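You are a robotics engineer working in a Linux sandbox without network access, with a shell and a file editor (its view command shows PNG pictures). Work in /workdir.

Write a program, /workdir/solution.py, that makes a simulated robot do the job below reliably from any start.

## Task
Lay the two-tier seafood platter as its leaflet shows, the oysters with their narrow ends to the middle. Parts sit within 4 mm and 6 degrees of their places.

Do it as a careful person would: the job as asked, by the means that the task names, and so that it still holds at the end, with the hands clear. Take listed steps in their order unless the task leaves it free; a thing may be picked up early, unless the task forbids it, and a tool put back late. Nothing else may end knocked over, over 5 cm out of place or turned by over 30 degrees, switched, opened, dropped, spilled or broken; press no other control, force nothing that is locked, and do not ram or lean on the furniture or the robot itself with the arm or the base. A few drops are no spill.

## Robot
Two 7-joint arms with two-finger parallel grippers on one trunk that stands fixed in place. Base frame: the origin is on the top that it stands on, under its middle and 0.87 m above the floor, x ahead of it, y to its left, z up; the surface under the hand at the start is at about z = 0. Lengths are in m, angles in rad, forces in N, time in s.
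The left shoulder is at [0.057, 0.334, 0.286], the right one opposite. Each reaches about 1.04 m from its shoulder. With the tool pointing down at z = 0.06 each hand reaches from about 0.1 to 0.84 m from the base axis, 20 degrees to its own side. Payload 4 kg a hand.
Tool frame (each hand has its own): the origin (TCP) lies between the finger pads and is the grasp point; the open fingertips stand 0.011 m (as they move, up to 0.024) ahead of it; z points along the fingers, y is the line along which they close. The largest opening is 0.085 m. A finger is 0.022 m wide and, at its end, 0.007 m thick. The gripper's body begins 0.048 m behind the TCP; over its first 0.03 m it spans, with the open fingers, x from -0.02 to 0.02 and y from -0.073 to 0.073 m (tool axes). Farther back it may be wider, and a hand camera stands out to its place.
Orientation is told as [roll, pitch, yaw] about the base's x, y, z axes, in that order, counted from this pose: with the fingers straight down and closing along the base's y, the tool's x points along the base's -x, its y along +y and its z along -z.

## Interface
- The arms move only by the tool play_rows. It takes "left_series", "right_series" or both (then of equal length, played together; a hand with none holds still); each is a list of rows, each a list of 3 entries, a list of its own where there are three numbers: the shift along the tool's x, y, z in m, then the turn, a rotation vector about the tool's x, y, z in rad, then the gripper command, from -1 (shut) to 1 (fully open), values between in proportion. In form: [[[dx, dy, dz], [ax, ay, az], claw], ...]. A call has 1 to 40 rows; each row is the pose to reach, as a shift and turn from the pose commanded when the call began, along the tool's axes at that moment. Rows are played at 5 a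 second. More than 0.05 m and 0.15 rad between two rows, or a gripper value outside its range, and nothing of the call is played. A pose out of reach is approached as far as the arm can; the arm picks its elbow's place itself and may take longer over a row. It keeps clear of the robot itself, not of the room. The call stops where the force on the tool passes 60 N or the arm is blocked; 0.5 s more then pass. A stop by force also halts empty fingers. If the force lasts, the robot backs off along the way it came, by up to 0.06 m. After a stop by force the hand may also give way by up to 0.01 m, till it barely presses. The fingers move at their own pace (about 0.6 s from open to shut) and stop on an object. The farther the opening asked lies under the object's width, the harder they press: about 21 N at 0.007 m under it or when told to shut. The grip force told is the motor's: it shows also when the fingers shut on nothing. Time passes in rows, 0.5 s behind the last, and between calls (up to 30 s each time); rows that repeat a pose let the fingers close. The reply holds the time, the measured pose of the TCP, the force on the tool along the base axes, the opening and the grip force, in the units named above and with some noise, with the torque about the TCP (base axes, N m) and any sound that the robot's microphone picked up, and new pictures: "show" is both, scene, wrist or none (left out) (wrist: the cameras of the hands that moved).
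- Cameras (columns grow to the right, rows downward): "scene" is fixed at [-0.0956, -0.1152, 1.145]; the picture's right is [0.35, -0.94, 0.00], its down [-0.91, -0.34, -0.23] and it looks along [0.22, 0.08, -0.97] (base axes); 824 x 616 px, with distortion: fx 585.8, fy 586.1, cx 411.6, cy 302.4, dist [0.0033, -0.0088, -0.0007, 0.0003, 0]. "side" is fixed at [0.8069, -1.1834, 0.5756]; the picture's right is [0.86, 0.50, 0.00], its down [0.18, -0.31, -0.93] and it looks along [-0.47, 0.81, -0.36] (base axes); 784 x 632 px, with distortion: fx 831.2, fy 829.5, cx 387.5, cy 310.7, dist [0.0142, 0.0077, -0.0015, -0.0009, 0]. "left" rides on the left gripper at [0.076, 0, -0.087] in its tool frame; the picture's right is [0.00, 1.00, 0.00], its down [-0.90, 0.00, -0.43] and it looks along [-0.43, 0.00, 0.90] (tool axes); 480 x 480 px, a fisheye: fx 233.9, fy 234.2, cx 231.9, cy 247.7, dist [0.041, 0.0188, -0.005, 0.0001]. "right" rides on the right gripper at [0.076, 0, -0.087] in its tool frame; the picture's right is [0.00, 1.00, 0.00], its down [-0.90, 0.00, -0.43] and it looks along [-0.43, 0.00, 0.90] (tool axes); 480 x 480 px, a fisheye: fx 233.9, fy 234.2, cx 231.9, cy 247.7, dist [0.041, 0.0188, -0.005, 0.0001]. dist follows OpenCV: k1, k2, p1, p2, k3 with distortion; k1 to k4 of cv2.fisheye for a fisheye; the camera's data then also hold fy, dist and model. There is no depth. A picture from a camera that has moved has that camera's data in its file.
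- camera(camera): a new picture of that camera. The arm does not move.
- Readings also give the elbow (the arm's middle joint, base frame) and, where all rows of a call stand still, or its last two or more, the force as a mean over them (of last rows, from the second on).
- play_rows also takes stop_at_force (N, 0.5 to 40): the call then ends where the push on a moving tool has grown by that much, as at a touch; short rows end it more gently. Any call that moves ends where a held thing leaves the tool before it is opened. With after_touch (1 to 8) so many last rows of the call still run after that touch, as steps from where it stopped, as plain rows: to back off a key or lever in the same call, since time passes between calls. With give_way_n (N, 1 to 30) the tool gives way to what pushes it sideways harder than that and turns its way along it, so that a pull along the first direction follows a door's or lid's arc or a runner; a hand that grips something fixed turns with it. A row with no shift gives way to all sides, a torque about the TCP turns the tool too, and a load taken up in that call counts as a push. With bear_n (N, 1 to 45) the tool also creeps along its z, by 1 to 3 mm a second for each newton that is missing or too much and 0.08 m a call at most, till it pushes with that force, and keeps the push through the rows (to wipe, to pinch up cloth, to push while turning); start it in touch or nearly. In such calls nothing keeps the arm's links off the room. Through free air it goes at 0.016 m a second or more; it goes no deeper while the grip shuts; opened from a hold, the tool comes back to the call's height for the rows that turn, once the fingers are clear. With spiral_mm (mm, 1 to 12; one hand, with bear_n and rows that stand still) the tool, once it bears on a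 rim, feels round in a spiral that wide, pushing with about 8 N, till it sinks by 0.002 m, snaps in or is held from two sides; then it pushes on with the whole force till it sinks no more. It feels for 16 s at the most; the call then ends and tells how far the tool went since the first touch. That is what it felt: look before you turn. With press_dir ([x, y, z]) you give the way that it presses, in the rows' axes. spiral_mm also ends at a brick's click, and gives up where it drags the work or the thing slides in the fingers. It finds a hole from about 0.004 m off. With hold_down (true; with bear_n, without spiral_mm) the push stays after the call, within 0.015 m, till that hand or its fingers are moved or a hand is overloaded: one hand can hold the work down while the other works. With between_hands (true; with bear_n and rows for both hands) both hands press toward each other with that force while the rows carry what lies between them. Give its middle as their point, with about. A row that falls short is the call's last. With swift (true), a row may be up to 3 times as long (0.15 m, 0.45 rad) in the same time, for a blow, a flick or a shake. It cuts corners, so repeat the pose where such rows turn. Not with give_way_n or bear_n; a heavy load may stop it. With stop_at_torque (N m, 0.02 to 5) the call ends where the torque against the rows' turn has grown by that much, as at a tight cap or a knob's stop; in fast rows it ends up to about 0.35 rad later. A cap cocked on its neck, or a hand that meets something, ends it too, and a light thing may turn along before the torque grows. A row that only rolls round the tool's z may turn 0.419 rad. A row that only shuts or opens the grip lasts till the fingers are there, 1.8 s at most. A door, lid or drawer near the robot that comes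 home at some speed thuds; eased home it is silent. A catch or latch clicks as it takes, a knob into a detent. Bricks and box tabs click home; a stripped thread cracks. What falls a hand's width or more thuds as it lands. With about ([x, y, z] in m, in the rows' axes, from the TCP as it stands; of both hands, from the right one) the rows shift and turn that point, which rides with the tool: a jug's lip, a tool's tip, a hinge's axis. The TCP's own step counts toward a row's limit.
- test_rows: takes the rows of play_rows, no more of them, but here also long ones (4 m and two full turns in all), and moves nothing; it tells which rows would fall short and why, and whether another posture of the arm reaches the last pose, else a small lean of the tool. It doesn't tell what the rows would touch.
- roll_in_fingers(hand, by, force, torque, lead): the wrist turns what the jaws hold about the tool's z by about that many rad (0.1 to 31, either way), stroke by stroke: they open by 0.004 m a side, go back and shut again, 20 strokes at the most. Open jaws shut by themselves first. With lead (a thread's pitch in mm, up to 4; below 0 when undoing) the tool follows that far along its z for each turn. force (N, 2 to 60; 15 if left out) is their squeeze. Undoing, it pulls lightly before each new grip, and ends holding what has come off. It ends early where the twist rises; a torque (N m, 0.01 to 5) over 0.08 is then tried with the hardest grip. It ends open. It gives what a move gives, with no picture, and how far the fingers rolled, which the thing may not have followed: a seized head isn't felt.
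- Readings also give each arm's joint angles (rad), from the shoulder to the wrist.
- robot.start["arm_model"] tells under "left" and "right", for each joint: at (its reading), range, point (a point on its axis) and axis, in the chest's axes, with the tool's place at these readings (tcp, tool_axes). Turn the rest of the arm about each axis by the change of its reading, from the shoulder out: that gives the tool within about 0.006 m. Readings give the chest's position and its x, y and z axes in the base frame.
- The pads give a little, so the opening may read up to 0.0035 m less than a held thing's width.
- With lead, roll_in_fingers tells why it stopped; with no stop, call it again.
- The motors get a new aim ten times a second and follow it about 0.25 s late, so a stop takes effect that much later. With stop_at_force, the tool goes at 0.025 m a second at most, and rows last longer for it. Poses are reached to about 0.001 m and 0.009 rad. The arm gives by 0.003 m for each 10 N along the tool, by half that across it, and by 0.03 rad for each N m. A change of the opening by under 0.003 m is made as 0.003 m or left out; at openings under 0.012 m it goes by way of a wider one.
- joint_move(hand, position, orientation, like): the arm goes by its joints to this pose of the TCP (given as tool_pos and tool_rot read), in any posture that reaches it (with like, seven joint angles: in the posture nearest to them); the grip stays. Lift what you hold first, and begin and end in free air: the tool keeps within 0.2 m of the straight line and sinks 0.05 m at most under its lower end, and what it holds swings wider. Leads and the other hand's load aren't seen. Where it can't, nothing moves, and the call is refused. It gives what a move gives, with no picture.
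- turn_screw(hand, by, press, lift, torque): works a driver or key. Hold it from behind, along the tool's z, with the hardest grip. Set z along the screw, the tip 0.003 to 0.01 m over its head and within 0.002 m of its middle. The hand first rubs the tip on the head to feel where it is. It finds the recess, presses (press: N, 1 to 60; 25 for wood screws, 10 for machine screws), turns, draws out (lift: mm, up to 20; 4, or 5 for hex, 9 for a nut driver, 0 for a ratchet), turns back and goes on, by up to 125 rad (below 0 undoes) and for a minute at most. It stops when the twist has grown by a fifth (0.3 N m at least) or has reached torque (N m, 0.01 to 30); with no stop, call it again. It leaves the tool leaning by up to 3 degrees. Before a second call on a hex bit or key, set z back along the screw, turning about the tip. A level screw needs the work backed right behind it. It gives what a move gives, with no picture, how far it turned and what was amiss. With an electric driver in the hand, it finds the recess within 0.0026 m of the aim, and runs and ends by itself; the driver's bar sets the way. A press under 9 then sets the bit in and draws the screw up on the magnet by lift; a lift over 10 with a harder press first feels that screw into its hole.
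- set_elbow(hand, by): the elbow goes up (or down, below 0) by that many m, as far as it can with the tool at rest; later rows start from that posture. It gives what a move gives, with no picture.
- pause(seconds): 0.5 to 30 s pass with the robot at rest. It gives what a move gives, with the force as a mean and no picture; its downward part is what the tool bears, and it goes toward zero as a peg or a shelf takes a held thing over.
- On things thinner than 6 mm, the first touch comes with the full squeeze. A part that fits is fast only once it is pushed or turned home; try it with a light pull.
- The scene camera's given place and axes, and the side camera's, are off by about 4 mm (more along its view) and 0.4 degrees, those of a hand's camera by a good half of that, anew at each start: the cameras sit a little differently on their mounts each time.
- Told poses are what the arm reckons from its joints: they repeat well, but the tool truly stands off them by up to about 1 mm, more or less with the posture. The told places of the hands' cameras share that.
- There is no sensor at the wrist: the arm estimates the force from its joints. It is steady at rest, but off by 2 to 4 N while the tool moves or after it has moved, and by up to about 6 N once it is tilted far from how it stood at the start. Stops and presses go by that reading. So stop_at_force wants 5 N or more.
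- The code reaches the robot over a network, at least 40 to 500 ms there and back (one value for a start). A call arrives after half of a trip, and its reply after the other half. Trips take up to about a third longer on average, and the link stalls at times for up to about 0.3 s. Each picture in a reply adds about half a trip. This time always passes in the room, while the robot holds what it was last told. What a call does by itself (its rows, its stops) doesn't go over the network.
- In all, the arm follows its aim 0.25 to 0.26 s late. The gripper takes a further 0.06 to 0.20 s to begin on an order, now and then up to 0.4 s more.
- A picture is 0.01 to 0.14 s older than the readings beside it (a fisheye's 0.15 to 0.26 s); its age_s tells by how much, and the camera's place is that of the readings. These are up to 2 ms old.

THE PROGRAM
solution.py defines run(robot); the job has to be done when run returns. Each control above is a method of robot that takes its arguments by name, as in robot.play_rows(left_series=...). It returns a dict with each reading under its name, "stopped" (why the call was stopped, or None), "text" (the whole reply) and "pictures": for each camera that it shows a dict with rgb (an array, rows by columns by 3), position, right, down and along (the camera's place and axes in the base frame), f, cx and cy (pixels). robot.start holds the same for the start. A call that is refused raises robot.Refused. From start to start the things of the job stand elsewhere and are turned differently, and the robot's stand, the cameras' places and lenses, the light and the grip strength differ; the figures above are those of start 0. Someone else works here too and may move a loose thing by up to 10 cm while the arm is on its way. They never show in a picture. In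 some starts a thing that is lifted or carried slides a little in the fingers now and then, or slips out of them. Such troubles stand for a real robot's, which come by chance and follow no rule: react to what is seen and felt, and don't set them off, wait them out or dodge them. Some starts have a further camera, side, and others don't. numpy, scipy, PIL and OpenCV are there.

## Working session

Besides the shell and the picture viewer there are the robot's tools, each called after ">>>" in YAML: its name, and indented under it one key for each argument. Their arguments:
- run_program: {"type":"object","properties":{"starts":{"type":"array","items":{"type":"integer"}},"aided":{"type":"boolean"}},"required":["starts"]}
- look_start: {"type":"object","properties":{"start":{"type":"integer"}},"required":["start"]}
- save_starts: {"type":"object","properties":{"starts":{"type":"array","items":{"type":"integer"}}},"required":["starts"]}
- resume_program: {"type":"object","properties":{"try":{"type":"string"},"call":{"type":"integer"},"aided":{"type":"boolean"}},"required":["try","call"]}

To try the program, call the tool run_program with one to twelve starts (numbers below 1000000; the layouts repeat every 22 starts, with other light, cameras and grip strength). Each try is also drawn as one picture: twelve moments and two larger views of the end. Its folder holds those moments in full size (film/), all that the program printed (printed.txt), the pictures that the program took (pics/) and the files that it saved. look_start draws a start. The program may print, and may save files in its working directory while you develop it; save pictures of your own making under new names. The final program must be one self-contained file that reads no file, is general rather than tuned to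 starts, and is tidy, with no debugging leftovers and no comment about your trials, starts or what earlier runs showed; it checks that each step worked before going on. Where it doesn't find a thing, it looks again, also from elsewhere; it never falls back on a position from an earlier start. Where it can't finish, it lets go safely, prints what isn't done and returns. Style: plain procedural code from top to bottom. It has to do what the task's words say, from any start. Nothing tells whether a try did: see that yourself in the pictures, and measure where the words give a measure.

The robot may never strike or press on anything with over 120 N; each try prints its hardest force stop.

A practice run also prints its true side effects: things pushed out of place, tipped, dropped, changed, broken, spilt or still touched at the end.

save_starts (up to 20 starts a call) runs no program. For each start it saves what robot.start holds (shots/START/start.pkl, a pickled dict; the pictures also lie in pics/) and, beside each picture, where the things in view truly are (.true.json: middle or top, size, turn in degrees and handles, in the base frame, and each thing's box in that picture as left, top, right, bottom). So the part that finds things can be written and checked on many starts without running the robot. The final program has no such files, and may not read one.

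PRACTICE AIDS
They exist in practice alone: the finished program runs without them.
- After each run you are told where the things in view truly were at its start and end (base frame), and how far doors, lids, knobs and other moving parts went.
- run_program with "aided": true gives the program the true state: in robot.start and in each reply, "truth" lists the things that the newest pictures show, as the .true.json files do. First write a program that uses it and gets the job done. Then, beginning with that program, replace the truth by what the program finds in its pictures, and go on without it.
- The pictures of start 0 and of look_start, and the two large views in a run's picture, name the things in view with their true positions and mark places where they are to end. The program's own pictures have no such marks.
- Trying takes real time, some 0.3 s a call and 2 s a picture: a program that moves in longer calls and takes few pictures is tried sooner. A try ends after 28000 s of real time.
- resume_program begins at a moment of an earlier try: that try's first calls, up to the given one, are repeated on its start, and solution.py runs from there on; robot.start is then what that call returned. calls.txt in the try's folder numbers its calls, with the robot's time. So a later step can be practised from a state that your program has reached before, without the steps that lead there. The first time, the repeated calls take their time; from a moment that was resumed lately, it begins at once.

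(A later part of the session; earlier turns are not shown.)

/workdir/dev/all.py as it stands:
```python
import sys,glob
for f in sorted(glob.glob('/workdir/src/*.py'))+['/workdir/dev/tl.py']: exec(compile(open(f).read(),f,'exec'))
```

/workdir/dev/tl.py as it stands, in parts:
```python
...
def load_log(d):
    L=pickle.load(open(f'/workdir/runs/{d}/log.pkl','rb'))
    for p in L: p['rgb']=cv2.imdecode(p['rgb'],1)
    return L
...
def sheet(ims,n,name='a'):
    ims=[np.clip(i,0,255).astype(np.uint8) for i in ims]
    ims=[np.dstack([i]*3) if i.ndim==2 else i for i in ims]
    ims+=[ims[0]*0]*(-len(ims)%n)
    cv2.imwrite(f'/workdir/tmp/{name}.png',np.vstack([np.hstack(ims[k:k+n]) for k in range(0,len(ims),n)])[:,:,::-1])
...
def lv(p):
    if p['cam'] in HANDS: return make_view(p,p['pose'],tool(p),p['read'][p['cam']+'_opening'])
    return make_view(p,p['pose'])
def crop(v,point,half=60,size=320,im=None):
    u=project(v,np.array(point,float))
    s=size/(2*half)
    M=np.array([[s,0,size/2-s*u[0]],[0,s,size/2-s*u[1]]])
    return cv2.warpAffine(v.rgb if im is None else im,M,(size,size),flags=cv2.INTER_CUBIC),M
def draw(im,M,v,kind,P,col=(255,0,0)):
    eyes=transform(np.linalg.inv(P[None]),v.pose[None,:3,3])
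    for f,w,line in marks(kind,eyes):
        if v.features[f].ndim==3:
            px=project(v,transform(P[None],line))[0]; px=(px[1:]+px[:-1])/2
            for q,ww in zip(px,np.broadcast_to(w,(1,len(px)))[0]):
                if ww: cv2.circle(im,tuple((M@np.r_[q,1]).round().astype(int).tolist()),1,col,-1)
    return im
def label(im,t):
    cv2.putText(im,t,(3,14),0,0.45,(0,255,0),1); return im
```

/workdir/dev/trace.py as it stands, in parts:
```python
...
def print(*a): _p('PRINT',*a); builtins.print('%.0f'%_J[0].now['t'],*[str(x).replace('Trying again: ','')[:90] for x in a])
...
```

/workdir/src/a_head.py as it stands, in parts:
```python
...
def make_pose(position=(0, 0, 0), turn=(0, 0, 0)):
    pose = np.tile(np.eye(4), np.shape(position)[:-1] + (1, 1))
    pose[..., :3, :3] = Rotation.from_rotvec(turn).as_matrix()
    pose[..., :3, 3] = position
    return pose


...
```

>>> run_program:
  starts: [1,2,4,6,7,8,11,12,13,14,15,16]

```text
start 1: the program ran to its end; ended at 3520 s after 1590 calls; force stops 0; side effects: none; picture: runs/010_start1/film.png
truly, at the start (base frame, m): ice platter middle [0.378, 0.067, 0.017], turned -90.0 degrees; ring stand middle [0.13, -0.089, 0.05], turned -152.0 degrees; ice dish middle [0.529, -0.307, 0.017], turned -83.0 degrees; sauce pot middle [0.494, -0.172, 0.016], turned 96.0 degrees; oyster middle [0.334, 0.468, 0.014], turned 1.0 degrees; oyster middle [0.336, 0.396, 0.014], turned 6.0 degrees; oyster middle [0.338, 0.324, 0.014], turned -4.0 degrees; lemon half middle [0.284, -0.294, 0.014], turned -58.0 degrees; sauce pot middle [0.293, -0.186, 0.016], turned 36.0 degrees; oyster middle [0.438, 0.47, 0.014], turned 1.0 degrees; oyster middle [0.44, 0.399, 0.014], turned 6.0 degrees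; oyster middle [0.442, 0.326, 0.014], turned -4.0 degrees; lemon half middle [0.102, -0.213, 0.014], turned -50.0 degrees; sea urchin middle [0.531, 0.473, 0.018], turned -89.0 degrees; sea urchin middle [0.533, 0.401, 0.018], turned -89.0 degrees; sea urchin middle [0.534, 0.329, 0.018], turned -89.0 degrees
truly, at the end (base frame, m): ice platter middle [0.311, 0.056, 0.017], turned -90.0 degrees; ring stand middle [0.31, 0.056, 0.066], turned 180.0 degrees; ice dish middle [0.31, 0.056, 0.123], turned -83.0 degrees; sauce pot middle [0.311, 0.168, 0.032], turned 95.0 degrees; oyster middle [0.419, 0.091, 0.026], turned 18.0 degrees; oyster middle [0.203, 0.092, 0.026], turned 161.0 degrees; oyster middle [0.419, 0.02, 0.026], turned -19.0 degrees; lemon half middle [0.378, 0.147, 0.03], turned -60.0 degrees; sauce pot middle [0.311, -0.056, 0.032], turned 35.0 degrees; oyster middle [0.244, 0.147, 0.026], turned 125.0 degrees; oyster middle [0.378, -0.036, 0.026], turned -55.0 degrees; oyster middle [0.203, 0.022, 0.026], turned -163.0 degrees; lemon half middle [0.245, -0.033, 0.03], turned -50.0 degrees; sea urchin middle [0.531, 0.473, 0.018], turned -89.0 degrees; sea urchin middle [0.533, 0.401, 0.018], turned -89.0 degrees; sea urchin middle [0.534, 0.329, 0.018], turned -89.0 degrees
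35 Looking for the platter again: the views of the sockets do not agree
226 the lemon is not in its place yet
855 the dish is not in its place yet
3516 Stopping: too many attempts
3520 Not laid: stand, dish, urchin, urchin, urchin

start 2: the program ran to its end; ended at 522 s after 300 calls; force stops 0; side effects: none; picture: runs/010_start2/film.png
truly, at the start (base frame, m): ice platter middle [0.383, -0.049, 0.017], turned -90.0 degrees; ring stand middle [0.273, -0.347, 0.05], turned -87.0 degrees; ice dish middle [0.457, -0.31, 0.017], turned -94.0 degrees; sauce pot middle [0.161, -0.327, 0.016], turned 5.0 degrees; oyster middle [0.244, 0.395, 0.014], turned -18.0 degrees; oyster middle [0.222, 0.326, 0.014], turned -13.0 degrees; oyster middle [0.201, 0.258, 0.014], turned -23.0 degrees; lemon half middle [0.165, -0.544, 0.014], turned 84.0 degrees; sauce pot middle [0.227, -0.462, 0.016], turned 5.0 degrees; oyster middle [0.343, 0.364, 0.014], turned -18.0 degrees; oyster middle [0.322, 0.295, 0.014], turned -13.0 degrees; oyster middle [0.3, 0.226, 0.014], turned -23.0 degrees; lemon half middle [0.384, -0.45, 0.014], turned 24.0 degrees; sea urchin middle [0.431, 0.336, 0.018], turned -108.0 degrees; sea urchin middle [0.41, 0.267, 0.018], turned -108.0 degrees; sea urchin middle [0.388, 0.199, 0.018], turned -108.0 degrees
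truly, at the end (base frame, m): ice platter middle [0.383, -0.049, 0.017], turned -90.0 degrees; ring stand middle [0.273, -0.347, 0.05], turned -87.0 degrees; ice dish middle [0.457, -0.31, 0.017], turned -94.0 degrees; sauce pot middle [0.161, -0.327, 0.016], turned 5.0 degrees; oyster middle [0.244, 0.395, 0.014], turned -18.0 degrees; oyster middle [0.222, 0.326, 0.014], turned -13.0 degrees; oyster middle [0.201, 0.258, 0.014], turned -23.0 degrees; lemon half middle [0.165, -0.544, 0.014], turned 84.0 degrees; sauce pot middle [0.227, -0.462, 0.016], turned 5.0 degrees; oyster middle [0.343, 0.364, 0.014], turned -18.0 degrees; oyster middle [0.322, 0.295, 0.014], turned -13.0 degrees; oyster middle [0.3, 0.226, 0.014], turned -23.0 degrees; lemon half middle [0.384, -0.45, 0.014], turned 24.0 degrees; sea urchin middle [0.431, 0.336, 0.018], turned -108.0 degrees; sea urchin middle [0.41, 0.267, 0.018], turned -108.0 degrees; sea urchin middle [0.388, 0.199, 0.018], turned -108.0 degrees
93 it found no way there; nothing moved
127 it found no way there; nothing moved
140 it found no way there; nothing moved
154 it found no way there; nothing moved
168 it found no way there; nothing moved
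181 it found no way there; nothing moved
195 it found no way there; nothing moved
209 it found no way there; nothing moved
223 it found no way there; nothing moved
238 it found no way there; nothing moved
251 it found no way there; nothing moved
264 it found no way there; nothing moved
278 it found no way there; nothing moved
291 it found no way there; nothing moved
305 it found no way there; nothing moved
319 it found no way there; nothing moved
332 it found no way there; nothing moved
345 it found no way there; nothing moved
358 it found no way there; nothing moved
372 it found no way there; nothing moved
386 it found no way there; nothing moved
400 it found no way there; nothing moved
414 it found no way there; nothing moved
428 it found no way there; nothing moved
441 it found no way there; nothing moved
455 it found no way there; nothing moved
468 it found no way there; nothing moved
481 it found no way there; nothing moved
495 it found no way there; nothing moved
509 it found no way there; nothing moved
519 Stopping: too many attempts
522 Not laid: lemon, lemon, pot, pot, oyster, oyster, oyster, oyster, oyster, oyster, stand, d

start 4: the program ran to its end; ended at 945 s after 421 calls; force stops 0; side effects: none; picture: runs/010_start4/film.png
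truly, at the start (base frame, m): ice platter middle [0.391, 0.052, 0.017], turned -88.0 degrees; ring stand middle [0.153, -0.198, 0.05], turned -100.0 degrees; ice dish middle [0.434, -0.254, 0.017], turned 79.0 degrees; sauce pot middle [0.155, -0.314, 0.016], turned -128.0 degrees; oyster middle [0.314, 0.429, 0.014], turned -2.0 degrees; oyster middle [0.312, 0.357, 0.014], turned 3.0 degrees; oyster middle [0.31, 0.285, 0.014], turned -7.0 degrees; lemon half middle [0.235, -0.302, 0.014], turned 82.0 degrees; sauce pot middle [0.339, -0.407, 0.016], turned 55.0 degrees; oyster middle [0.418, 0.426, 0.014], turned -2.0 degrees; oyster middle [0.416, 0.354, 0.014], turned 3.0 degrees; oyster middle [0.414, 0.282, 0.014], turned -7.0 degrees; lemon half middle [0.236, -0.374, 0.014], turned -96.0 degrees; sea urchin middle [0.511, 0.424, 0.018], turned -92.0 degrees; sea urchin middle [0.508, 0.352, 0.018], turned -92.0 degrees; sea urchin middle [0.506, 0.28, 0.018], turned -92.0 degrees
truly, at the end (base frame, m): ice platter middle [0.391, 0.052, 0.017], turned -88.0 degrees; ring stand middle [0.153, -0.198, 0.05], turned -100.0 degrees; ice dish middle [0.434, -0.254, 0.017], turned 79.0 degrees; sauce pot middle [0.393, -0.059, 0.032], turned -134.0 degrees; oyster middle [0.498, 0.09, 0.026], turned 20.0 degrees; oyster middle [0.283, 0.084, 0.026], turned 163.0 degrees; oyster middle [0.501, 0.021, 0.026], turned -16.0 degrees; lemon half middle [0.455, 0.145, 0.03], turned 84.0 degrees; sauce pot middle [0.389, 0.164, 0.032], turned 58.0 degrees; oyster middle [0.418, 0.426, 0.014], turned -2.0 degrees; oyster middle [0.46, -0.037, 0.026], turned -52.0 degrees; oyster middle [0.421, 0.37, 0.014], turned -2.0 degrees; lemon half middle [0.328, -0.04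, 0.03], turned -94.0 degrees; sea urchin middle [0.511, 0.424, 0.018], turned -92.0 degrees; sea urchin middle [0.508, 0.352, 0.018], turned -92.0 degrees; sea urchin middle [0.506, 0.28, 0.018], turned -92.0 degrees
485 the oyster is no longer there
523 no part of this step can be reached
538 no part of this step can be reached
618 no part of this step can be reached
634 no part of this step can be reached
651 no part of this step can be reached
668 no part of this step can be reached
683 no part of this step can be reached
698 no part of this step can be reached
714 no part of this step can be reached
731 no part of this step can be reached
746 no part of this step can be reached
762 no part of this step can be reached
778 no part of this step can be reached
792 no part of this step can be reached
806 no part of this step can be reached
822 no part of this step can be reached
839 no part of this step can be reached
854 no part of this step can be reached
868 no part of this step can be reached
883 no part of this step can be reached
900 no part of this step can be reached
916 no part of this step can be reached
931 no part of this step can be reached
944 no part of this step can be reached
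944 Stopping: too many attempts
944 Not laid: oyster, oyster, stand, dish, urchin, urchin, urchin

start 6: the program ran to its end; ended at 1779 s after 739 calls; force stops 0; side effects: none; picture: runs/010_start6/film.png
truly, at the start (base frame, m): ice platter middle [0.368, 0.044, 0.017], turned -89.0 degrees; ring stand middle [0.267, -0.246, 0.05], turned -100.0 degrees; ice dish middle [0.462, -0.238, 0.017], turned -90.0 degrees; sauce pot middle [0.116, -0.151, 0.016], turned 80.0 degrees; oyster middle [0.27, 0.431, 0.014], turned -4.0 degrees; oyster middle [0.265, 0.36, 0.014], turned 1.0 degrees; oyster middle [0.26, 0.288, 0.014], turned -9.0 degrees; lemon half middle [0.12, 0.009, 0.014], turned -124.0 degrees; sauce pot middle [0.512, -0.393, 0.016], turned -47.0 degrees; oyster middle [0.374, 0.424, 0.014], turned -4.0 degrees; oyster middle [0.369, 0.352, 0.014], turned 1.0 degrees; oyster middle [0.364, 0.281, 0.014], turned -9.0 degrees; lemon half middle [0.183, -0.376, 0.014], turned -6.0 degrees; sea urchin middle [0.466, 0.418, 0.018], turned -94.0 degrees; sea urchin middle [0.461, 0.346, 0.018], turned -94.0 degrees; sea urchin middle [0.456, 0.274, 0.018], turned -94.0 degrees
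truly, at the end (base frame, m): ice platter middle [0.381, 0.073, 0.017], turned -88.0 degrees; ring stand middle [0.381, 0.074, 0.066], turned -88.0 degrees; ice dish middle [0.326, -0.123, 0.034], turned 93.0 degrees; sauce pot middle [0.385, -0.039, 0.032], turned 80.0 degrees; oyster middle [0.273, 0.105, 0.026], turned 164.0 degrees; oyster middle [0.45, -0.016, 0.026], turned -52.0 degrees; oyster middle [0.489, 0.042, 0.026], turned -16.0 degrees; lemon half middle [0.317, -0.027, 0.03], turned -128.0 degrees; sauce pot middle [0.379, 0.184, 0.032], turned -46.0 degrees; oyster middle [0.312, 0.163, 0.026], turned 127.0 degrees; oyster middle [0.275, 0.034, 0.026], turned -160.0 degrees; oyster middle [0.489, 0.111, 0.026], turned 20.0 degrees; lemon half middle [0.444, 0.166, 0.03], turned -5.0 degrees; sea urchin middle [0.466, 0.418, 0.018], turned -94.0 degrees; sea urchin middle [0.461, 0.346, 0.018], turned -94.0 degrees; sea urchin middle [0.456, 0.274, 0.018], turned -94.0 degrees
667 things round the pot have moved
756 things round the pot have moved
843 things round the pot have moved
936 things round the pot have moved
1128 the dish is not in its place yet
1236 the right hand fell short
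1272 the right hand fell short
1302 the right hand fell short
1342 stopped in row 5 (right hand): the force on the tool changed by as much as was asked; the 
1384 the right hand fell short
1420 the right hand fell short
1447 the right hand fell short
1476 the right hand fell short
1513 the right hand fell short
1557 the right hand fell short
1592 the right hand fell short
1634 stopped in row 8 (right hand): the force on the tool changed by as much as was asked; the 
1682 stopped in row 10 (right hand): the force on the tool changed by as much as was asked; the
1761 the lemon is not in its place yet
1761 Stopping: too many attempts
1778 Not laid: lemon, lemon, pot, pot, oyster, oyster, oyster, oyster, oyster, oyster, stand, d

start 7: the program ran to its end; ended at 1898 s after 803 calls; force stops 1, the hardest at 64 N; side effects: none; picture: runs/010_start7/film.png
truly, at the start (base frame, m): ice platter middle [0.39, 0.039, 0.017], turned -89.0 degrees; ring stand middle [0.164, -0.239, 0.05], turned -85.0 degrees; ice dish middle [0.476, -0.263, 0.017], turned -91.0 degrees; sauce pot middle [0.47, -0.399, 0.016], turned 92.0 degrees; oyster middle [0.197, 0.446, 0.014], turned 10.0 degrees; oyster middle [0.209, 0.375, 0.014], turned 15.0 degrees; oyster middle [0.222, 0.304, 0.014], turned 5.0 degrees; lemon half middle [0.16, -0.065, 0.014], turned -76.0 degrees; sauce pot middle [0.265, -0.368, 0.016], turned 9.0 degrees; oyster middle [0.3, 0.463, 0.014], turned 10.0 degrees; oyster middle [0.312, 0.392, 0.014], turned 15.0 degrees; oyster middle [0.324, 0.321, 0.014], turned 5.0 degrees; lemon half middle [0.337, -0.171, 0.014], turned 16.0 degrees; sea urchin middle [0.391, 0.479, 0.018], turned -80.0 degrees; sea urchin middle [0.403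, 0.408, 0.018], turned -80.0 degrees; sea urchin middle [0.415, 0.337, 0.018], turned -80.0 degrees
truly, at the end (base frame, m): ice platter middle [0.391, 0.04, 0.017], turned -89.0 degrees; ring stand middle [0.391, 0.04, 0.066], turned -89.0 degrees; ice dish middle [0.213, 0.164, 0.026], turned -49.0 degrees; sauce pot middle [0.392, -0.071, 0.032], turned 94.0 degrees; oyster middle [0.285, 0.004, 0.026], turned -161.0 degrees; oyster middle [0.458, -0.048, 0.026], turned -53.0 degrees; oyster middle [0.5, 0.008, 0.026], turned -17.0 degrees; lemon half middle [0.327, -0.051, 0.03], turned -75.0 degrees; sauce pot middle [0.39, 0.152, 0.032], turned 56.0 degrees; oyster middle [0.336, 0.131, 0.03], turned 112.0 degrees; oyster middle [0.284, 0.074, 0.026], turned 163.0 degrees; oyster middle [0.496, 0.077, 0.026], turned 19.0 degrees; lemon half middle [0.456, 0.132, 0.03], turned 19.0 degrees; sea urchin middle [0.391, 0.479, 0.018], turned -80.0 degrees; sea urchin middle [0.403, 0.408, 0.018], turned -80.0 degrees; sea urchin middle [0.415, 0.337, 0.018], turned -80.0 degrees
327 the oyster is not in its place yet
679 the grip on the stand is not good
744 the stand is not in its place yet
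934 the dish is not in its place yet
1039 the right hand fell short
1074 the right hand fell short
1102 the right hand fell short
1139 stopped in row 4 (right hand): the force on the tool passed its limit at 64 N (the reading
1174 the right hand fell short
1207 stopped in row 4 (right hand): the force on the tool changed by as much as was asked; the 
1244 stopped in row 6 (right hand): the force on the tool changed by as much as was asked; the 
1277 things round the lemon have moved
1534 the grip on the oyster is not good
1570 stopped in row 8 (left hand): the force on the tool changed by as much as was asked; the c
1855 no part of this step can be reached
1869 no part of this step can be reached
1884 no part of this step can be reached
1898 no part of this step can be reached
1898 Stopping: too many attempts
1898 Not laid: oyster, stand, dish, urchin, urchin, urchin

start 8: the program ran to its end; ended at 4030 s after 1605 calls; force stops 0; side effects: none; picture: runs/010_start8/film.png
truly, at the start (base frame, m): ice platter middle [0.337, 0.054, 0.017], turned -93.0 degrees; ring stand middle [0.275, -0.2, 0.05], turned -90.0 degrees; ice dish middle [0.443, -0.252, 0.017], turned -109.0 degrees; sauce pot middle [0.559, -0.398, 0.016], turned -79.0 degrees; oyster middle [0.297, 0.432, 0.014], turned 1.0 degrees; oyster middle [0.298, 0.36, 0.014], turned 6.0 degrees; oyster middle [0.3, 0.288, 0.014], turned -4.0 degrees; lemon half middle [0.339, -0.443, 0.014], turned -35.0 degrees; sauce pot middle [0.061, -0.167, 0.016], turned -129.0 degrees; oyster middle [0.401, 0.434, 0.014], turned 1.0 degrees; oyster middle [0.402, 0.362, 0.014], turned 6.0 degrees; oyster middle [0.404, 0.29, 0.014], turned -4.0 degrees; lemon half middle [0.177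, -0.365, 0.014], turned -150.0 degrees; sea urchin middle [0.493, 0.436, 0.018], turned -89.0 degrees; sea urchin middle [0.495, 0.364, 0.018], turned -89.0 degrees; sea urchin middle [0.497, 0.293, 0.018], turned -89.0 degrees
truly, at the end (base frame, m): ice platter middle [0.337, 0.054, 0.017], turned -93.0 degrees; ring stand middle [0.338, 0.054, 0.066], turned -93.0 degrees; ice dish middle [0.338, 0.055, 0.123], turned -119.0 degrees; sauce pot middle [0.344, 0.165, 0.032], turned -83.0 degrees; oyster middle [0.233, 0.095, 0.026], turned 158.0 degrees; oyster middle [0.444, 0.013, 0.026], turned -21.0 degrees; oyster middle [0.446, 0.083, 0.026], turned 15.0 degrees; lemon half middle [0.409, 0.141, 0.03], turned -38.0 degrees; sauce pot middle [0.331, -0.057, 0.032], turned -147.0 degrees; oyster middle [0.276, 0.15, 0.026], turned 124.0 degrees; oyster middle [0.228, 0.026, 0.026], turned -165.0 degrees; oyster middle [0.399, -0.041, 0.026], turned -58.0 degrees; lemon half middle [0.266, -0.033, 0.03], turned -78.0 degrees; sea urchin middle [0.493, 0.436, 0.018], turned -89.0 degrees; sea urchin middle [0.495, 0.365, 0.018], turned -89.0 degrees; sea urchin middle [0.497, 0.293, 0.018], turned -89.0 degrees
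893 the dish is not in its place yet
4025 Stopping: too many attempts
4030 Not laid: stand, dish, urchin, urchin, urchin

start 11: the program ran to its end; ended at 2255 s after 906 calls; force stops 0; side effects: platter dish is still touched; picture: runs/010_start11/film.png
truly, at the start (base frame, m): ice platter middle [0.354, 0.017, 0.017], turned -90.0 degrees; ring stand middle [0.378, -0.211, 0.05], turned -90.0 degrees; ice dish middle [0.59, -0.286, 0.017], turned 19.0 degrees; sauce pot middle [0.251, -0.247, 0.016], turned -171.0 degrees; oyster middle [0.261, 0.416, 0.014], turned 2.0 degrees; oyster middle [0.263, 0.344, 0.014], turned 7.0 degrees; oyster middle [0.265, 0.272, 0.014], turned -3.0 degrees; lemon half middle [0.157, -0.393, 0.014], turned -71.0 degrees; sauce pot middle [0.281, -0.447, 0.016], turned -136.0 degrees; oyster middle [0.365, 0.419, 0.014], turned 2.0 degrees; oyster middle [0.367, 0.347, 0.014], turned 7.0 degrees; oyster middle [0.369, 0.275, 0.014], turned -3.0 degrees; lemon half middle [0.465, -0.455, 0.014], turned -178.0 degrees; sea urchin middle [0.457, 0.422, 0.018], turned -88.0 degrees; sea urchin middle [0.459, 0.35, 0.018], turned -88.0 degrees; sea urchin middle [0.462, 0.278, 0.018], turned -88.0 degrees
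truly, at the end (base frame, m): ice platter middle [0.353, 0.014, 0.017], turned -90.0 degrees; ring stand middle [0.353, 0.014, 0.066], turned -90.0 degrees; ice dish middle [0.362, -0.384, 0.309], turned 130.0 degrees; sauce pot middle [0.352, 0.127, 0.032], turned -97.0 degrees; oyster middle [0.459, 0.049, 0.026], turned 18.0 degrees; oyster middle [0.46, -0.02, 0.026], turned -18.0 degrees; oyster middle [0.245, 0.047, 0.026], turned 162.0 degrees; lemon half middle [0.288, -0.078, 0.03], turned 5.0 degrees; sauce pot middle [0.356, -0.101, 0.032], turned -136.0 degrees; oyster middle [0.422, -0.076, 0.026], turned -53.0 degrees; oyster middle [0.286, 0.104, 0.026], turned 126.0 degrees; oyster middle [0.247, -0.026, 0.026], turned -162.0 degrees; lemon half middle [0.42, 0.103, 0.03], turned -176.0 degrees; sea urchin middle [0.457, 0.422, 0.018], turned -88.0 degrees; sea urchin middle [0.459, 0.35, 0.018], turned -88.0 degrees; sea urchin middle [0.462, 0.278, 0.018], turned -88.0 degrees
660 stopped in row 10 (left hand): the held thing left the tool; the commanded pose is now the
786 things round the oyster have moved
866 things round the oyster have moved
916 things round the oyster have moved
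962 things round the oyster have moved
1113 the oyster is not in its place yet
1215 stopped in row 6 (left hand): the held thing left the tool; the commanded pose is now the 
1368 the oyster is not in its place yet
1775 the pot is not in its place yet
1988 the dish is not in its place yet
2087 the right hand fell short
2131 stopped in row 9 (right hand): the force on the tool changed by as much as was asked; the 
2170 the right hand fell short
2200 the right hand fell short
2240 the right hand fell short
2240 Stopping: too many attempts
2255 Not laid: lemon, lemon, pot, pot, oyster, oyster, oyster, oyster, oyster, oyster, stand, d

start 12: the program ran to its end; ended at 3591 s after 1614 calls; force stops 0; side effects: none; picture: runs/010_start12/film.png
truly, at the start (base frame, m): ice platter middle [0.374, -0.154, 0.017], turned -95.0 degrees; ring stand middle [0.268, -0.4, 0.05], turned -94.0 degrees; ice dish middle [0.496, -0.457, 0.017], turned -69.0 degrees; sauce pot middle [0.14, -0.583, 0.016], turned -100.0 degrees; oyster middle [0.248, 0.271, 0.014], turned 0.0 degrees; oyster middle [0.249, 0.199, 0.014], turned 5.0 degrees; oyster middle [0.249, 0.127, 0.014], turned -5.0 degrees; lemon half middle [0.225, -0.506, 0.014], turned -93.0 degrees; sauce pot middle [0.304, -0.606, 0.016], turned 91.0 degrees; oyster middle [0.352, 0.272, 0.014], turned 0.0 degrees; oyster middle [0.353, 0.2, 0.014], turned 5.0 degrees; oyster middle [0.353, 0.128, 0.014], turned -5.0 degrees; lemon half middle [0.166, -0.432, 0.014], turned -80.0 degrees; sea urchin middle [0.445, 0.273, 0.018], turned -90.0 degrees; sea urchin middle [0.445, 0.201, 0.018], turned -90.0 degrees; sea urchin middle [0.446, 0.129, 0.018], turned -90.0 degrees
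truly, at the end (base frame, m): ice platter middle [0.374, -0.154, 0.017], turned -95.0 degrees; ring stand middle [0.375, -0.154, 0.066], turned -95.0 degrees; ice dish middle [0.376, -0.154, 0.123], turned -71.0 degrees; sauce pot middle [0.385, -0.042, 0.032], turned -102.0 degrees; oyster middle [0.317, -0.056, 0.026], turned 120.0 degrees; oyster middle [0.484, -0.129, 0.026], turned 12.0 degrees; oyster middle [0.477, -0.199, 0.026], turned -24.0 degrees; lemon half middle [0.3, -0.236, 0.03], turned -61.0 degrees; sauce pot middle [0.365, -0.266, 0.032], turned 87.0 degrees; oyster middle [0.265, -0.178, 0.026], turned -167.0 degrees; oyster middle [0.27, -0.109, 0.026], turned 156.0 degrees; oyster middle [0.433, -0.25, 0.026], turned -60.0 degrees; lemon half middle [0.448, -0.069, 0.03], turned -85.0 degrees; sea urchin middle [0.445, 0.273, 0.018], turned -90.0 degrees; sea urchin middle [0.445, 0.201, 0.018], turned -90.0 degrees; sea urchin middle [0.446, 0.129, 0.018], turned -90.0 degrees
174 things round the lemon have moved
844 the dish is not in its place yet
3586 Stopping: too many attempts
3590 Not laid: stand, dish, urchin, urchin, urchin

start 13: the program ran to its end; ended at 3671 s after 1600 calls; force stops 0; side effects: none; picture: runs/010_start13/film.png
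truly, at the start (base frame, m): ice platter middle [0.386, 0.057, 0.017], turned -91.0 degrees; ring stand middle [0.308, -0.192, 0.05], turned -116.0 degrees; ice dish middle [0.529, -0.235, 0.017], turned -87.0 degrees; sauce pot middle [0.346, -0.362, 0.016], turned 42.0 degrees; oyster middle [0.223, 0.473, 0.014], turned 1.0 degrees; oyster middle [0.224, 0.401, 0.014], turned 6.0 degrees; oyster middle [0.225, 0.329, 0.014], turned -4.0 degrees; lemon half middle [0.172, -0.342, 0.014], turned -87.0 degrees; sauce pot middle [0.093, -0.085, 0.016], turned -23.0 degrees; oyster middle [0.327, 0.475, 0.014], turned 1.0 degrees; oyster middle [0.328, 0.403, 0.014], turned 6.0 degrees; oyster middle [0.329, 0.331, 0.014], turned -4.0 degrees; lemon half middle [0.145, -0.236, 0.014], turned 155.0 degrees; sea urchin middle [0.419, 0.476, 0.018], turned -89.0 degrees; sea urchin middle [0.421, 0.404, 0.018], turned -89.0 degrees; sea urchin middle [0.422, 0.332, 0.018], turned -89.0 degrees
truly, at the end (base frame, m): ice platter middle [0.324, 0.031, 0.017], turned -91.0 degrees; ring stand middle [0.324, 0.032, 0.066], turned -91.0 degrees; ice dish middle [0.323, 0.032, 0.123], turned -88.0 degrees; sauce pot middle [0.32, -0.08, 0.032], turned 41.0 degrees; oyster middle [0.433, -0.005, 0.026], turned -20.0 degrees; oyster middle [0.218, -0.001, 0.026], turned -163.0 degrees; oyster middle [0.389, -0.062, 0.026], turned -55.0 degrees; lemon half middle [0.391, 0.121, 0.03], turned -88.0 degrees; sauce pot middle [0.326, 0.142, 0.032], turned -25.0 degrees; oyster middle [0.26, 0.125, 0.026], turned 125.0 degrees; oyster middle [0.219, 0.067, 0.026], turned 160.0 degrees; oyster middle [0.433, 0.065, 0.026], turned 17.0 degrees; lemon half middle [0.258,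 -0.059, 0.03], turned 154.0 degrees; sea urchin middle [0.419, 0.476, 0.018], turned -89.0 degrees; sea urchin middle [0.421, 0.404, 0.018], turned -89.0 degrees; sea urchin middle [0.422, 0.332, 0.018], turned -89.0 degrees
44 Looking for the platter again: the views of the sockets do not agree
634 the oyster is not in its place yet
990 the dish is not in its place yet
3666 Stopping: too many attempts
3671 Not laid: stand, dish, urchin, urchin, urchin

start 14: the program ran to its end; ended at 5044 s after 1610 calls; force stops 0; side effects: none; picture: runs/010_start14/film.png
truly, at the start (base frame, m): ice platter middle [0.361, 0.1, 0.017], turned -89.0 degrees; ring stand middle [0.142, -0.143, 0.05], turned -7.0 degrees; ice dish middle [0.5, -0.268, 0.017], turned 154.0 degrees; sauce pot middle [0.527, -0.109, 0.016], turned 107.0 degrees; oyster middle [0.201, 0.491, 0.014], turned 1.0 degrees; oyster middle [0.202, 0.419, 0.014], turned 6.0 degrees; oyster middle [0.203, 0.346, 0.014], turned -4.0 degrees; lemon half middle [0.328, -0.151, 0.014], turned -161.0 degrees; sauce pot middle [0.312, -0.291, 0.016], turned -65.0 degrees; oyster middle [0.305, 0.492, 0.014], turned 1.0 degrees; oyster middle [0.306, 0.42, 0.014], turned 6.0 degrees; oyster middle [0.307, 0.348, 0.014], turned -4.0 degrees; lemon half middle [0.156, -0.313, 0.014], turned -78.0 degrees; sea urchin middle [0.397, 0.494, 0.018], turned -89.0 degrees; sea urchin middle [0.398, 0.422, 0.018], turned -89.0 degrees; sea urchin middle [0.4, 0.35, 0.018], turned -89.0 degrees
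truly, at the end (base frame, m): ice platter middle [0.361, 0.1, 0.017], turned -89.0 degrees; ring stand middle [0.361, 0.1, 0.066], turned 1.0 degrees; ice dish middle [0.361, 0.101, 0.123], turned 158.0 degrees; sauce pot middle [0.362, -0.013, 0.032], turned 108.0 degrees; oyster middle [0.471, 0.067, 0.026], turned -17.0 degrees; oyster middle [0.255, 0.064, 0.026], turned -161.0 degrees; oyster middle [0.428, 0.009, 0.026], turned -53.0 degrees; lemon half middle [0.426, 0.191, 0.03], turned -161.0 degrees; sauce pot middle [0.36, 0.211, 0.032], turned -62.0 degrees; oyster middle [0.469, 0.137, 0.026], turned 19.0 degrees; oyster middle [0.293, 0.191, 0.026], turned 127.0 degrees; oyster middle [0.252, 0.132, 0.026], turned 163.0 degrees; lemon half middle [0.295, 0.006, 0.03], turned -77.0 degrees; sea urchin middle [0.397, 0.494, 0.018], turned -89.0 degrees; sea urchin middle [0.398, 0.422, 0.018], turned -89.0 degrees; sea urchin middle [0.4, 0.35, 0.018], turned -89.0 degrees
919 the dish is not in its place yet
5039 Stopping: too many attempts
5044 Not laid: stand, dish, urchin, urchin, urchin

start 15: the program ran to its end; ended at 1892 s after 776 calls; force stops 0; side effects: none; picture: runs/010_start15/film.png
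truly, at the start (base frame, m): ice platter middle [0.333, -0.049, 0.017], turned -90.0 degrees; ring stand middle [0.298, -0.294, 0.05], turned -97.0 degrees; ice dish middle [0.466, -0.332, 0.017], turned -78.0 degrees; sauce pot middle [0.376, -0.505, 0.016], turned -92.0 degrees; oyster middle [0.264, 0.389, 0.014], turned -4.0 degrees; oyster middle [0.259, 0.317, 0.014], turned 1.0 degrees; oyster middle [0.254, 0.246, 0.014], turned -9.0 degrees; lemon half middle [0.244, -0.417, 0.014], turned 15.0 degrees; sauce pot middle [0.134, -0.488, 0.016], turned 49.0 degrees; oyster middle [0.368, 0.382, 0.014], turned -4.0 degrees; oyster middle [0.363, 0.311, 0.014], turned 1.0 degrees; oyster middle [0.358, 0.239, 0.014], turned -9.0 degrees; lemon half middle [0.044, -0.157, 0.014], turned 112.0 degrees; sea urchin middle [0.46, 0.376, 0.018], turned -94.0 degrees; sea urchin middle [0.455, 0.304, 0.018], turned -94.0 degrees; sea urchin middle [0.451, 0.233, 0.018], turned -94.0 degrees
truly, at the end (base frame, m): ice platter middle [0.358, -0.02, 0.017], turned -88.0 degrees; ring stand middle [0.358, -0.02, 0.066], turned -88.0 degrees; ice dish middle [0.447, -0.234, 0.025], turned 110.0 degrees; sauce pot middle [0.353, 0.092, 0.032], turned -109.0 degrees; oyster middle [0.252, -0.057, 0.026], turned -160.0 degrees; oyster middle [0.467, -0.052, 0.026], turned -17.0 degrees; oyster middle [0.464, 0.018, 0.026], turned 20.0 degrees; lemon half middle [0.421, 0.072, 0.03], turned 17.0 degrees; sauce pot middle [0.361, -0.133, 0.032], turned 140.0 degrees; oyster middle [0.289, 0.069, 0.026], turned 128.0 degrees; oyster middle [0.25, 0.011, 0.026], turned 164.0 degrees; oyster middle [0.426, -0.107, 0.026], turned -51.0 degrees; lemon half middle [0.291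, -0.134, 0.035], turned 120.0 degrees; sea urchin middle [0.46, 0.376, 0.018], turned -94.0 degrees; sea urchin middle [0.455, 0.304, 0.018], turned -94.0 degrees; sea urchin middle [0.451, 0.233, 0.018], turned -94.0 degrees
686 things round the pot have moved
778 things round the pot have moved
972 the dish is not in its place yet
1070 the right hand fell short
1109 stopped in row 6 (right hand): the force on the tool changed by as much as was asked; the 
1249 the lemon is no longer there
1285 stopped in row 8 (right hand): the force on the tool changed by as much as was asked; the 
1418 the lemon is no longer there
1456 stopped in row 6 (right hand): the force on the tool changed by as much as was asked; the 
1519 the lemon is not in its place yet
1550 things round the lemon have moved
1581 the right hand fell short
1604 things round the lemon have moved
1630 things round the lemon have moved
1658 things round the lemon have moved
1685 things round the lemon have moved
1712 things round the lemon have moved
1740 things round the lemon have moved
1766 things round the lemon have moved
1814 the grip on the lemon is not good
1883 the lemon is no longer there
1883 Stopping: too many attempts
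1883 Not laid: lemon, lemon, pot, pot, oyster, oyster, oyster, oyster, oyster, oyster, stand, d

start 16: the program ran to its end; ended at 1925 s after 792 calls; force stops 0; side effects: none; picture: runs/010_start16/film.png
truly, at the start (base frame, m): ice platter middle [0.38, 0.059, 0.017], turned -93.0 degrees; ring stand middle [0.156, -0.211, 0.05], turned 175.0 degrees; ice dish middle [0.368, -0.237, 0.017], turned 112.0 degrees; sauce pot middle [0.112, -0.106, 0.016], turned -121.0 degrees; oyster middle [0.229, 0.483, 0.014], turned 0.0 degrees; oyster middle [0.229, 0.411, 0.014], turned 5.0 degrees; oyster middle [0.228, 0.339, 0.014], turned -5.0 degrees; lemon half middle [0.289, -0.392, 0.014], turned 92.0 degrees; sauce pot middle [0.486, -0.394, 0.016], turned -178.0 degrees; oyster middle [0.333, 0.483, 0.014], turned 0.0 degrees; oyster middle [0.333, 0.411, 0.014], turned 5.0 degrees; oyster middle [0.332, 0.338, 0.014], turned -5.0 degrees; lemon half middle [0.197, -0.317, 0.014], turned -4.0 degrees; sea urchin middle [0.425, 0.482, 0.018], turned -90.0 degrees; sea urchin middle [0.425, 0.41, 0.018], turned -90.0 degrees; sea urchin middle [0.425, 0.338, 0.018], turned -90.0 degrees
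truly, at the end (base frame, m): ice platter middle [0.371, 0.047, 0.017], turned -94.0 degrees; ring stand middle [0.37, 0.047, 0.066], turned 177.0 degrees; ice dish middle [0.426, 0.286, 0.025], turned -18.0 degrees; sauce pot middle [0.366, -0.064, 0.032], turned -124.0 degrees; oyster middle [0.477, 0.006, 0.026], turned -22.0 degrees; oyster middle [0.262, 0.02, 0.026], turned -165.0 degrees; oyster middle [0.432, -0.048, 0.026], turned -57.0 degrees; lemon half middle [0.3, -0.039, 0.03], turned 86.0 degrees; sauce pot middle [0.378, 0.159, 0.032], turned -102.0 degrees; oyster middle [0.312, 0.143, 0.026], turned 123.0 degrees; oyster middle [0.266, 0.091, 0.026], turned 158.0 degrees; oyster middle [0.481, 0.075, 0.026], turned 14.0 degrees; lemon half middle [0.443, 0.135, 0.03], turned -42.0 degrees; sea urchin middle [0.425, 0.482, 0.018], turned -90.0 degrees; sea urchin middle [0.426, 0.414, 0.018], turned -87.0 degrees; sea urchin middle [0.419, 0.367, 0.018], turned -128.0 degrees
249 the lemon is not in its place yet
848 the dish is not in its place yet
953 the right hand fell short
988 the right hand fell short
1017 the right hand fell short
1052 the right hand fell short
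1095 the right hand fell short
1191 things round the stand have moved
1228 things round the pot have moved
1328 things round the pot have moved
1414 things round the pot have moved
1576 things round the pot have moved
1743 things round the pot have moved
1842 things round the pot have moved
1910 Stopping: too many attempts
1925 Not laid: stand, dish, urchin, urchin, urchin
```

```bash
cd /workdir; grep -B4 "PRINT.*dish is not" runs/010_start12/out.txt | cut -c1-200 | head -3; grep -A3 "view_of.*move_part" runs/010_start12/out.txt | grep "\*dish" | cut -c1-200; echo ---2; sed -n 1,200p runs/010_start2/out.txt | grep -v view_of | cut -c1-200 | head -12; grep -n -i -A2 "found no way" runs/010_start2/calls.txt | head; sed -n 26,40p runs/010_start2/calls.txt; echo ---6; awk '$1>560 && $1<700' runs/010_start6/out.txt | grep -v "view_of\|track" | cut -c1-600 | head -24
```

```text
 835.5 view_of #115 right survey
 835.5 notice dish:0.41(275.9,-210.3,16.0 y0.0 t0.0) dish:0.43(319.0,-270.1,32.3 y-6.3 t18.9)
 844.4 view_of #116 left survey
 768.5 notice *dish:0.83(375.4,-154.9,106.0 y-4.7 t0.0) dish:0.84(375.3,-154.9,106.0 y0.0 t0.0)
---2
  43.5 calibrate left (382.2,-48.2,0.0 y-0.6 t0.0) mount [ 73.369   0.255 -87.821]
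  78.0 calibrate right (383.5,-49.2,0.0 y-0.5 t0.0) mount [ 76.348   1.214 -84.65 ]
  93.3 notice lemon:0.79(382.3,-450.8,0.0 y0.0 t0.0) lemon:0.78(162.5,-546.6,0.0 y0.0 t0.0) pot:1.14(224.9,-464.1,0.0 y0.0 t0.0) pot:1.14(157.6,-329.0,0.0 y0.0 t0.0) oyster:0.91(238.6,397.0,4.0 y-17.4
  93.3 notice lemon:0.85(383.9,-450.1,0.0 y0.0 t0.0) lemon:0.73(164.1,-544.2,0.0 y0.0 t0.0) pot:1.02(160.7,-327.2,0.0 y0.0 t0.0) pot:1.10(225.7,-462.3,0.0 y0.0 t0.0) stand:0.95(273.3,-347.6,0.0 y2.6 t
  93.3 notice pot:0.54(622.2,-39.8,0.0 y0.0 t0.0) oyster:0.79(241.6,395.5,4.0 y-17.9 t0.0) oyster:0.78(341.2,363.7,4.0 y-17.8 t0.0) oyster:0.76(220.0,326.6,4.0 y-12.2 t0.0) oyster:0.74(319.3,294.9,4.0
  93.3 PRINT Trying again: it found no way there; nothing moved
 118.2 track_platter (383.1,-49.1,0.0 y-0.7 t0.0) [0.98]
 124.7 track_platter (381.3,-48.4,0.0 y-0.7 t0.0) [1.072]
 124.7 inspect -
 127.1 PRINT Trying again: it found no way there; nothing moved
 131.5 track_platter (383.3,-48.9,0.0 y-0.7 t0.0) [1.]
 137.9 track_platter (381.3,-48.0,0.0 y-0.6 t0.0) [1.075]
26 81.6 s play_rows
27 93.3 s joint_move
28 93.5 s camera
29 101.6 s camera
30 106.6 s camera
31 116.2 s joint_move
32 118.2 s play_rows
33 118.4 s camera
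34 120.7 s joint_move
35 122.7 s joint_move
36 124.7 s play_rows
37 124.9 s camera
38 127.1 s joint_move
39 129.6 s joint_move
40 131.5 s play_rows
---6
 566.4 lower 0.1 [1.2, -1.5, 1.7]
 566.4 holding True 0.0481 20.4
 570.7 notice *oyster:0.90(299.1,134.3,16.0 y126.6 t0.0) oyster:0.90(299.1,134.3,16.0 y126.6 t0.0) oyster:0.41(259.5,77.1,16.0 y162.8 t0.0) urchin:0.96(458.0,275.0,4.0 y-20.7 t0.0)
 570.7 misplacement 0.23 ('oyster', 126, 0.112) (299.1,134.3,16.0 y126.6 t0.0)
 599.3 misplacement 0.61 insp ('oyster', 198, 0.112) (260.8,5.8,16.0 y-160.4 t0.0)
 599.3 inspect *pot:0.80(369.9,-67.8,16.0 y1.2 t0.0) *pot:0.90(369.9,-66.5,16.0 y1.2 t0.0) *pot:1.01(363.5,156.7,16.0 y1.2 t0.0) *pot:0.72(364.1,157.1,16.0 y1.2 t0.0) *oyster:0.74(258.7,77.0,16.0 y163.7 t0.0) *oyster:0.78(259.2,77.9,16.0 y163.9 t0.0) *oyster:0.70(435.6,-45.3,16.0 y-53.1 t0.0) *oyster:0.74(435.2,-43.8,16.0 y-53.2 t0.0) *oyster:0.81(298.1,133.9,16.0 y127.0 t0.0) *oyster:0.63(298.8,134.6,16.0 y127.2 t0.0) *oyster:0.83(260.8,5.8,16.0 y-160.4 t0.0) *oyster:0.78(261.3,7.1,16.0 y-159.7 t0.0) *lemon:0.72(303.2,-48.3,16.0 y1.2 t0.0) *lemon:0.79(303.0,-46.5,16.0 y1.2 t0.0) *lemon:0.83(4
 607.4 approach stand (267.8,-246.4,0.0 y-9.8 t0.0) right pick [ 0.312 -0.227  0.098 -1.152  0.   ] place [ 0.406  0.072  0.114 -0.962  0.   ] cost 0.0
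 609.4 notice *stand:1.08(266.3,-246.9,0.0 y-9.8 t0.0) stand:1.08(266.3,-246.9,0.0 y-9.7 t0.0)
 613.2 notice *stand:0.87(266.5,-247.2,0.0 y-10.0 t0.0) stand:0.87(266.5,-247.1,0.0 y-10.1 t0.0) dish:0.46(264.0,-296.5,-10.4 y8.8 t4.6)
 620.0 holding True 0.0064 35.6
 623.0 pose_in_hand shift [ 0.51   0.263 -1.176] turn [ 0.145  0.25  -0.086] score [0.826]
 627.8 pose_in_hand shift [-0.835 -0.064 -0.257] turn [ 0.162 -0.397  0.432] score [0.513]
 635.0 lower 0.7 [-1.0, 1.5, -0.2]
 635.0 holding True 0.0064 35.0
 638.9 notice *stand:0.51(367.9,43.7,16.0 y2.0 t0.0) stand:0.53(367.5,43.8,16.0 y-2.6 t0.0)
 638.9 misplacement 0.07 ('stand', 0, 0.0) (367.9,43.7,16.0 y2.0 t0.0)
 654.2 misplacement 1.67 insp ('pot', 90, 0.112) (364.3,159.7,9.8 y1.0 t15.0)
 654.2 misplacement 0.58 insp ('oyster', 18, 0.112) (474.6,81.4,16.0 y20.1 t0.0)
 654.2 inspect *pot:0.82(370.3,-67.5,16.0 y1.3 t0.0) *pot:0.50(369.3,-68.6,11.5 y2.0 t9.9) *pot:0.72(364.3,159.7,9.8 y1.0 t15.0) *pot:0.69(364.0,157.0,16.0 y1.3 t0.0) *oyster:0.76(259.0,77.4,16.0 y163.1 t0.0) *oyster:0.77(259.1,77.8,16.0 y163.2 t0.0) *oyster:0.73(435.8,-45.1,16.0 y-52.7 t0.0) *oyster:0.59(434.9,-44.1,16.0 y-53.2 t0.0) *stand:0.45(366.9,45.1,16.0 y1.5 t0.0) *stand:0.58(366.8,44.8,16.0 y2.2 t0.0) *oyster:0.67(298.3,134.3,16.0 y125.8 t0.0) *oyster:0.61(298.6,134.6,16.0 y126.6 t0.0) *oyster:0.84(261.0,6.2,16.0 y-160.1 t0.0) *oyster:0.78(260.8,6.8,16.0 y-160.4 t0.0) *lemon:0.78(303
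 664.8 approach pot (364.3,159.7,9.8 y1.0 t15.0) right pick [0.364 0.16  0.043 5.254 0.   ] place [0.364 0.157 0.049 4.997 0.   ] cost 1.1
 666.6 notice *pot:0.61(365.3,155.2,16.0 y1.0 t0.0) pot:0.61(365.3,155.3,16.0 y0.0 t0.0) urchin:1.00(456.9,273.3,4.0 y-20.4 t0.0)
 666.6 PRINT Trying again: things round the pot have moved
 679.1 misplacement 0.49 insp ('oyster', 198, 0.112) (261.3,6.0,16.0 y-160.2 t0.0)
 679.1 misplacement 0.52 insp ('oyster', 18, 0.112) (474.7,81.3,16.0 y20.1 t0.0)
```

```bash
cd /workdir && cat > tmp/w1.py <<'EOF'
exec(open('/workdir/dev/all.py').read())
L=load_log('010_start6')
c=[i for i,p in enumerate(L) if 585<p['read']['t']<667 and p['tag'] in('inspect',)]+[i for i,p in enumerate(L) if 665<p['read']['t']<667]
print(c)
ims=[]
for i in c[-3:]:
    ims.append(label(cv2.resize(L[i]['rgb'],(420,420)),str(i)))
for i in c[-3:]:
    v=lv(L[i]); P=make_pose([.3645,.156,.016]); im,M=crop(v,P[:3,3]+[0,0,.03],35,420); ims.append(draw(im,M,v,'pot',P))
sheet(ims,3)
EOF
python3 tmp/w1.py
```

```text
[77, 78, 85, 86, 87]
```

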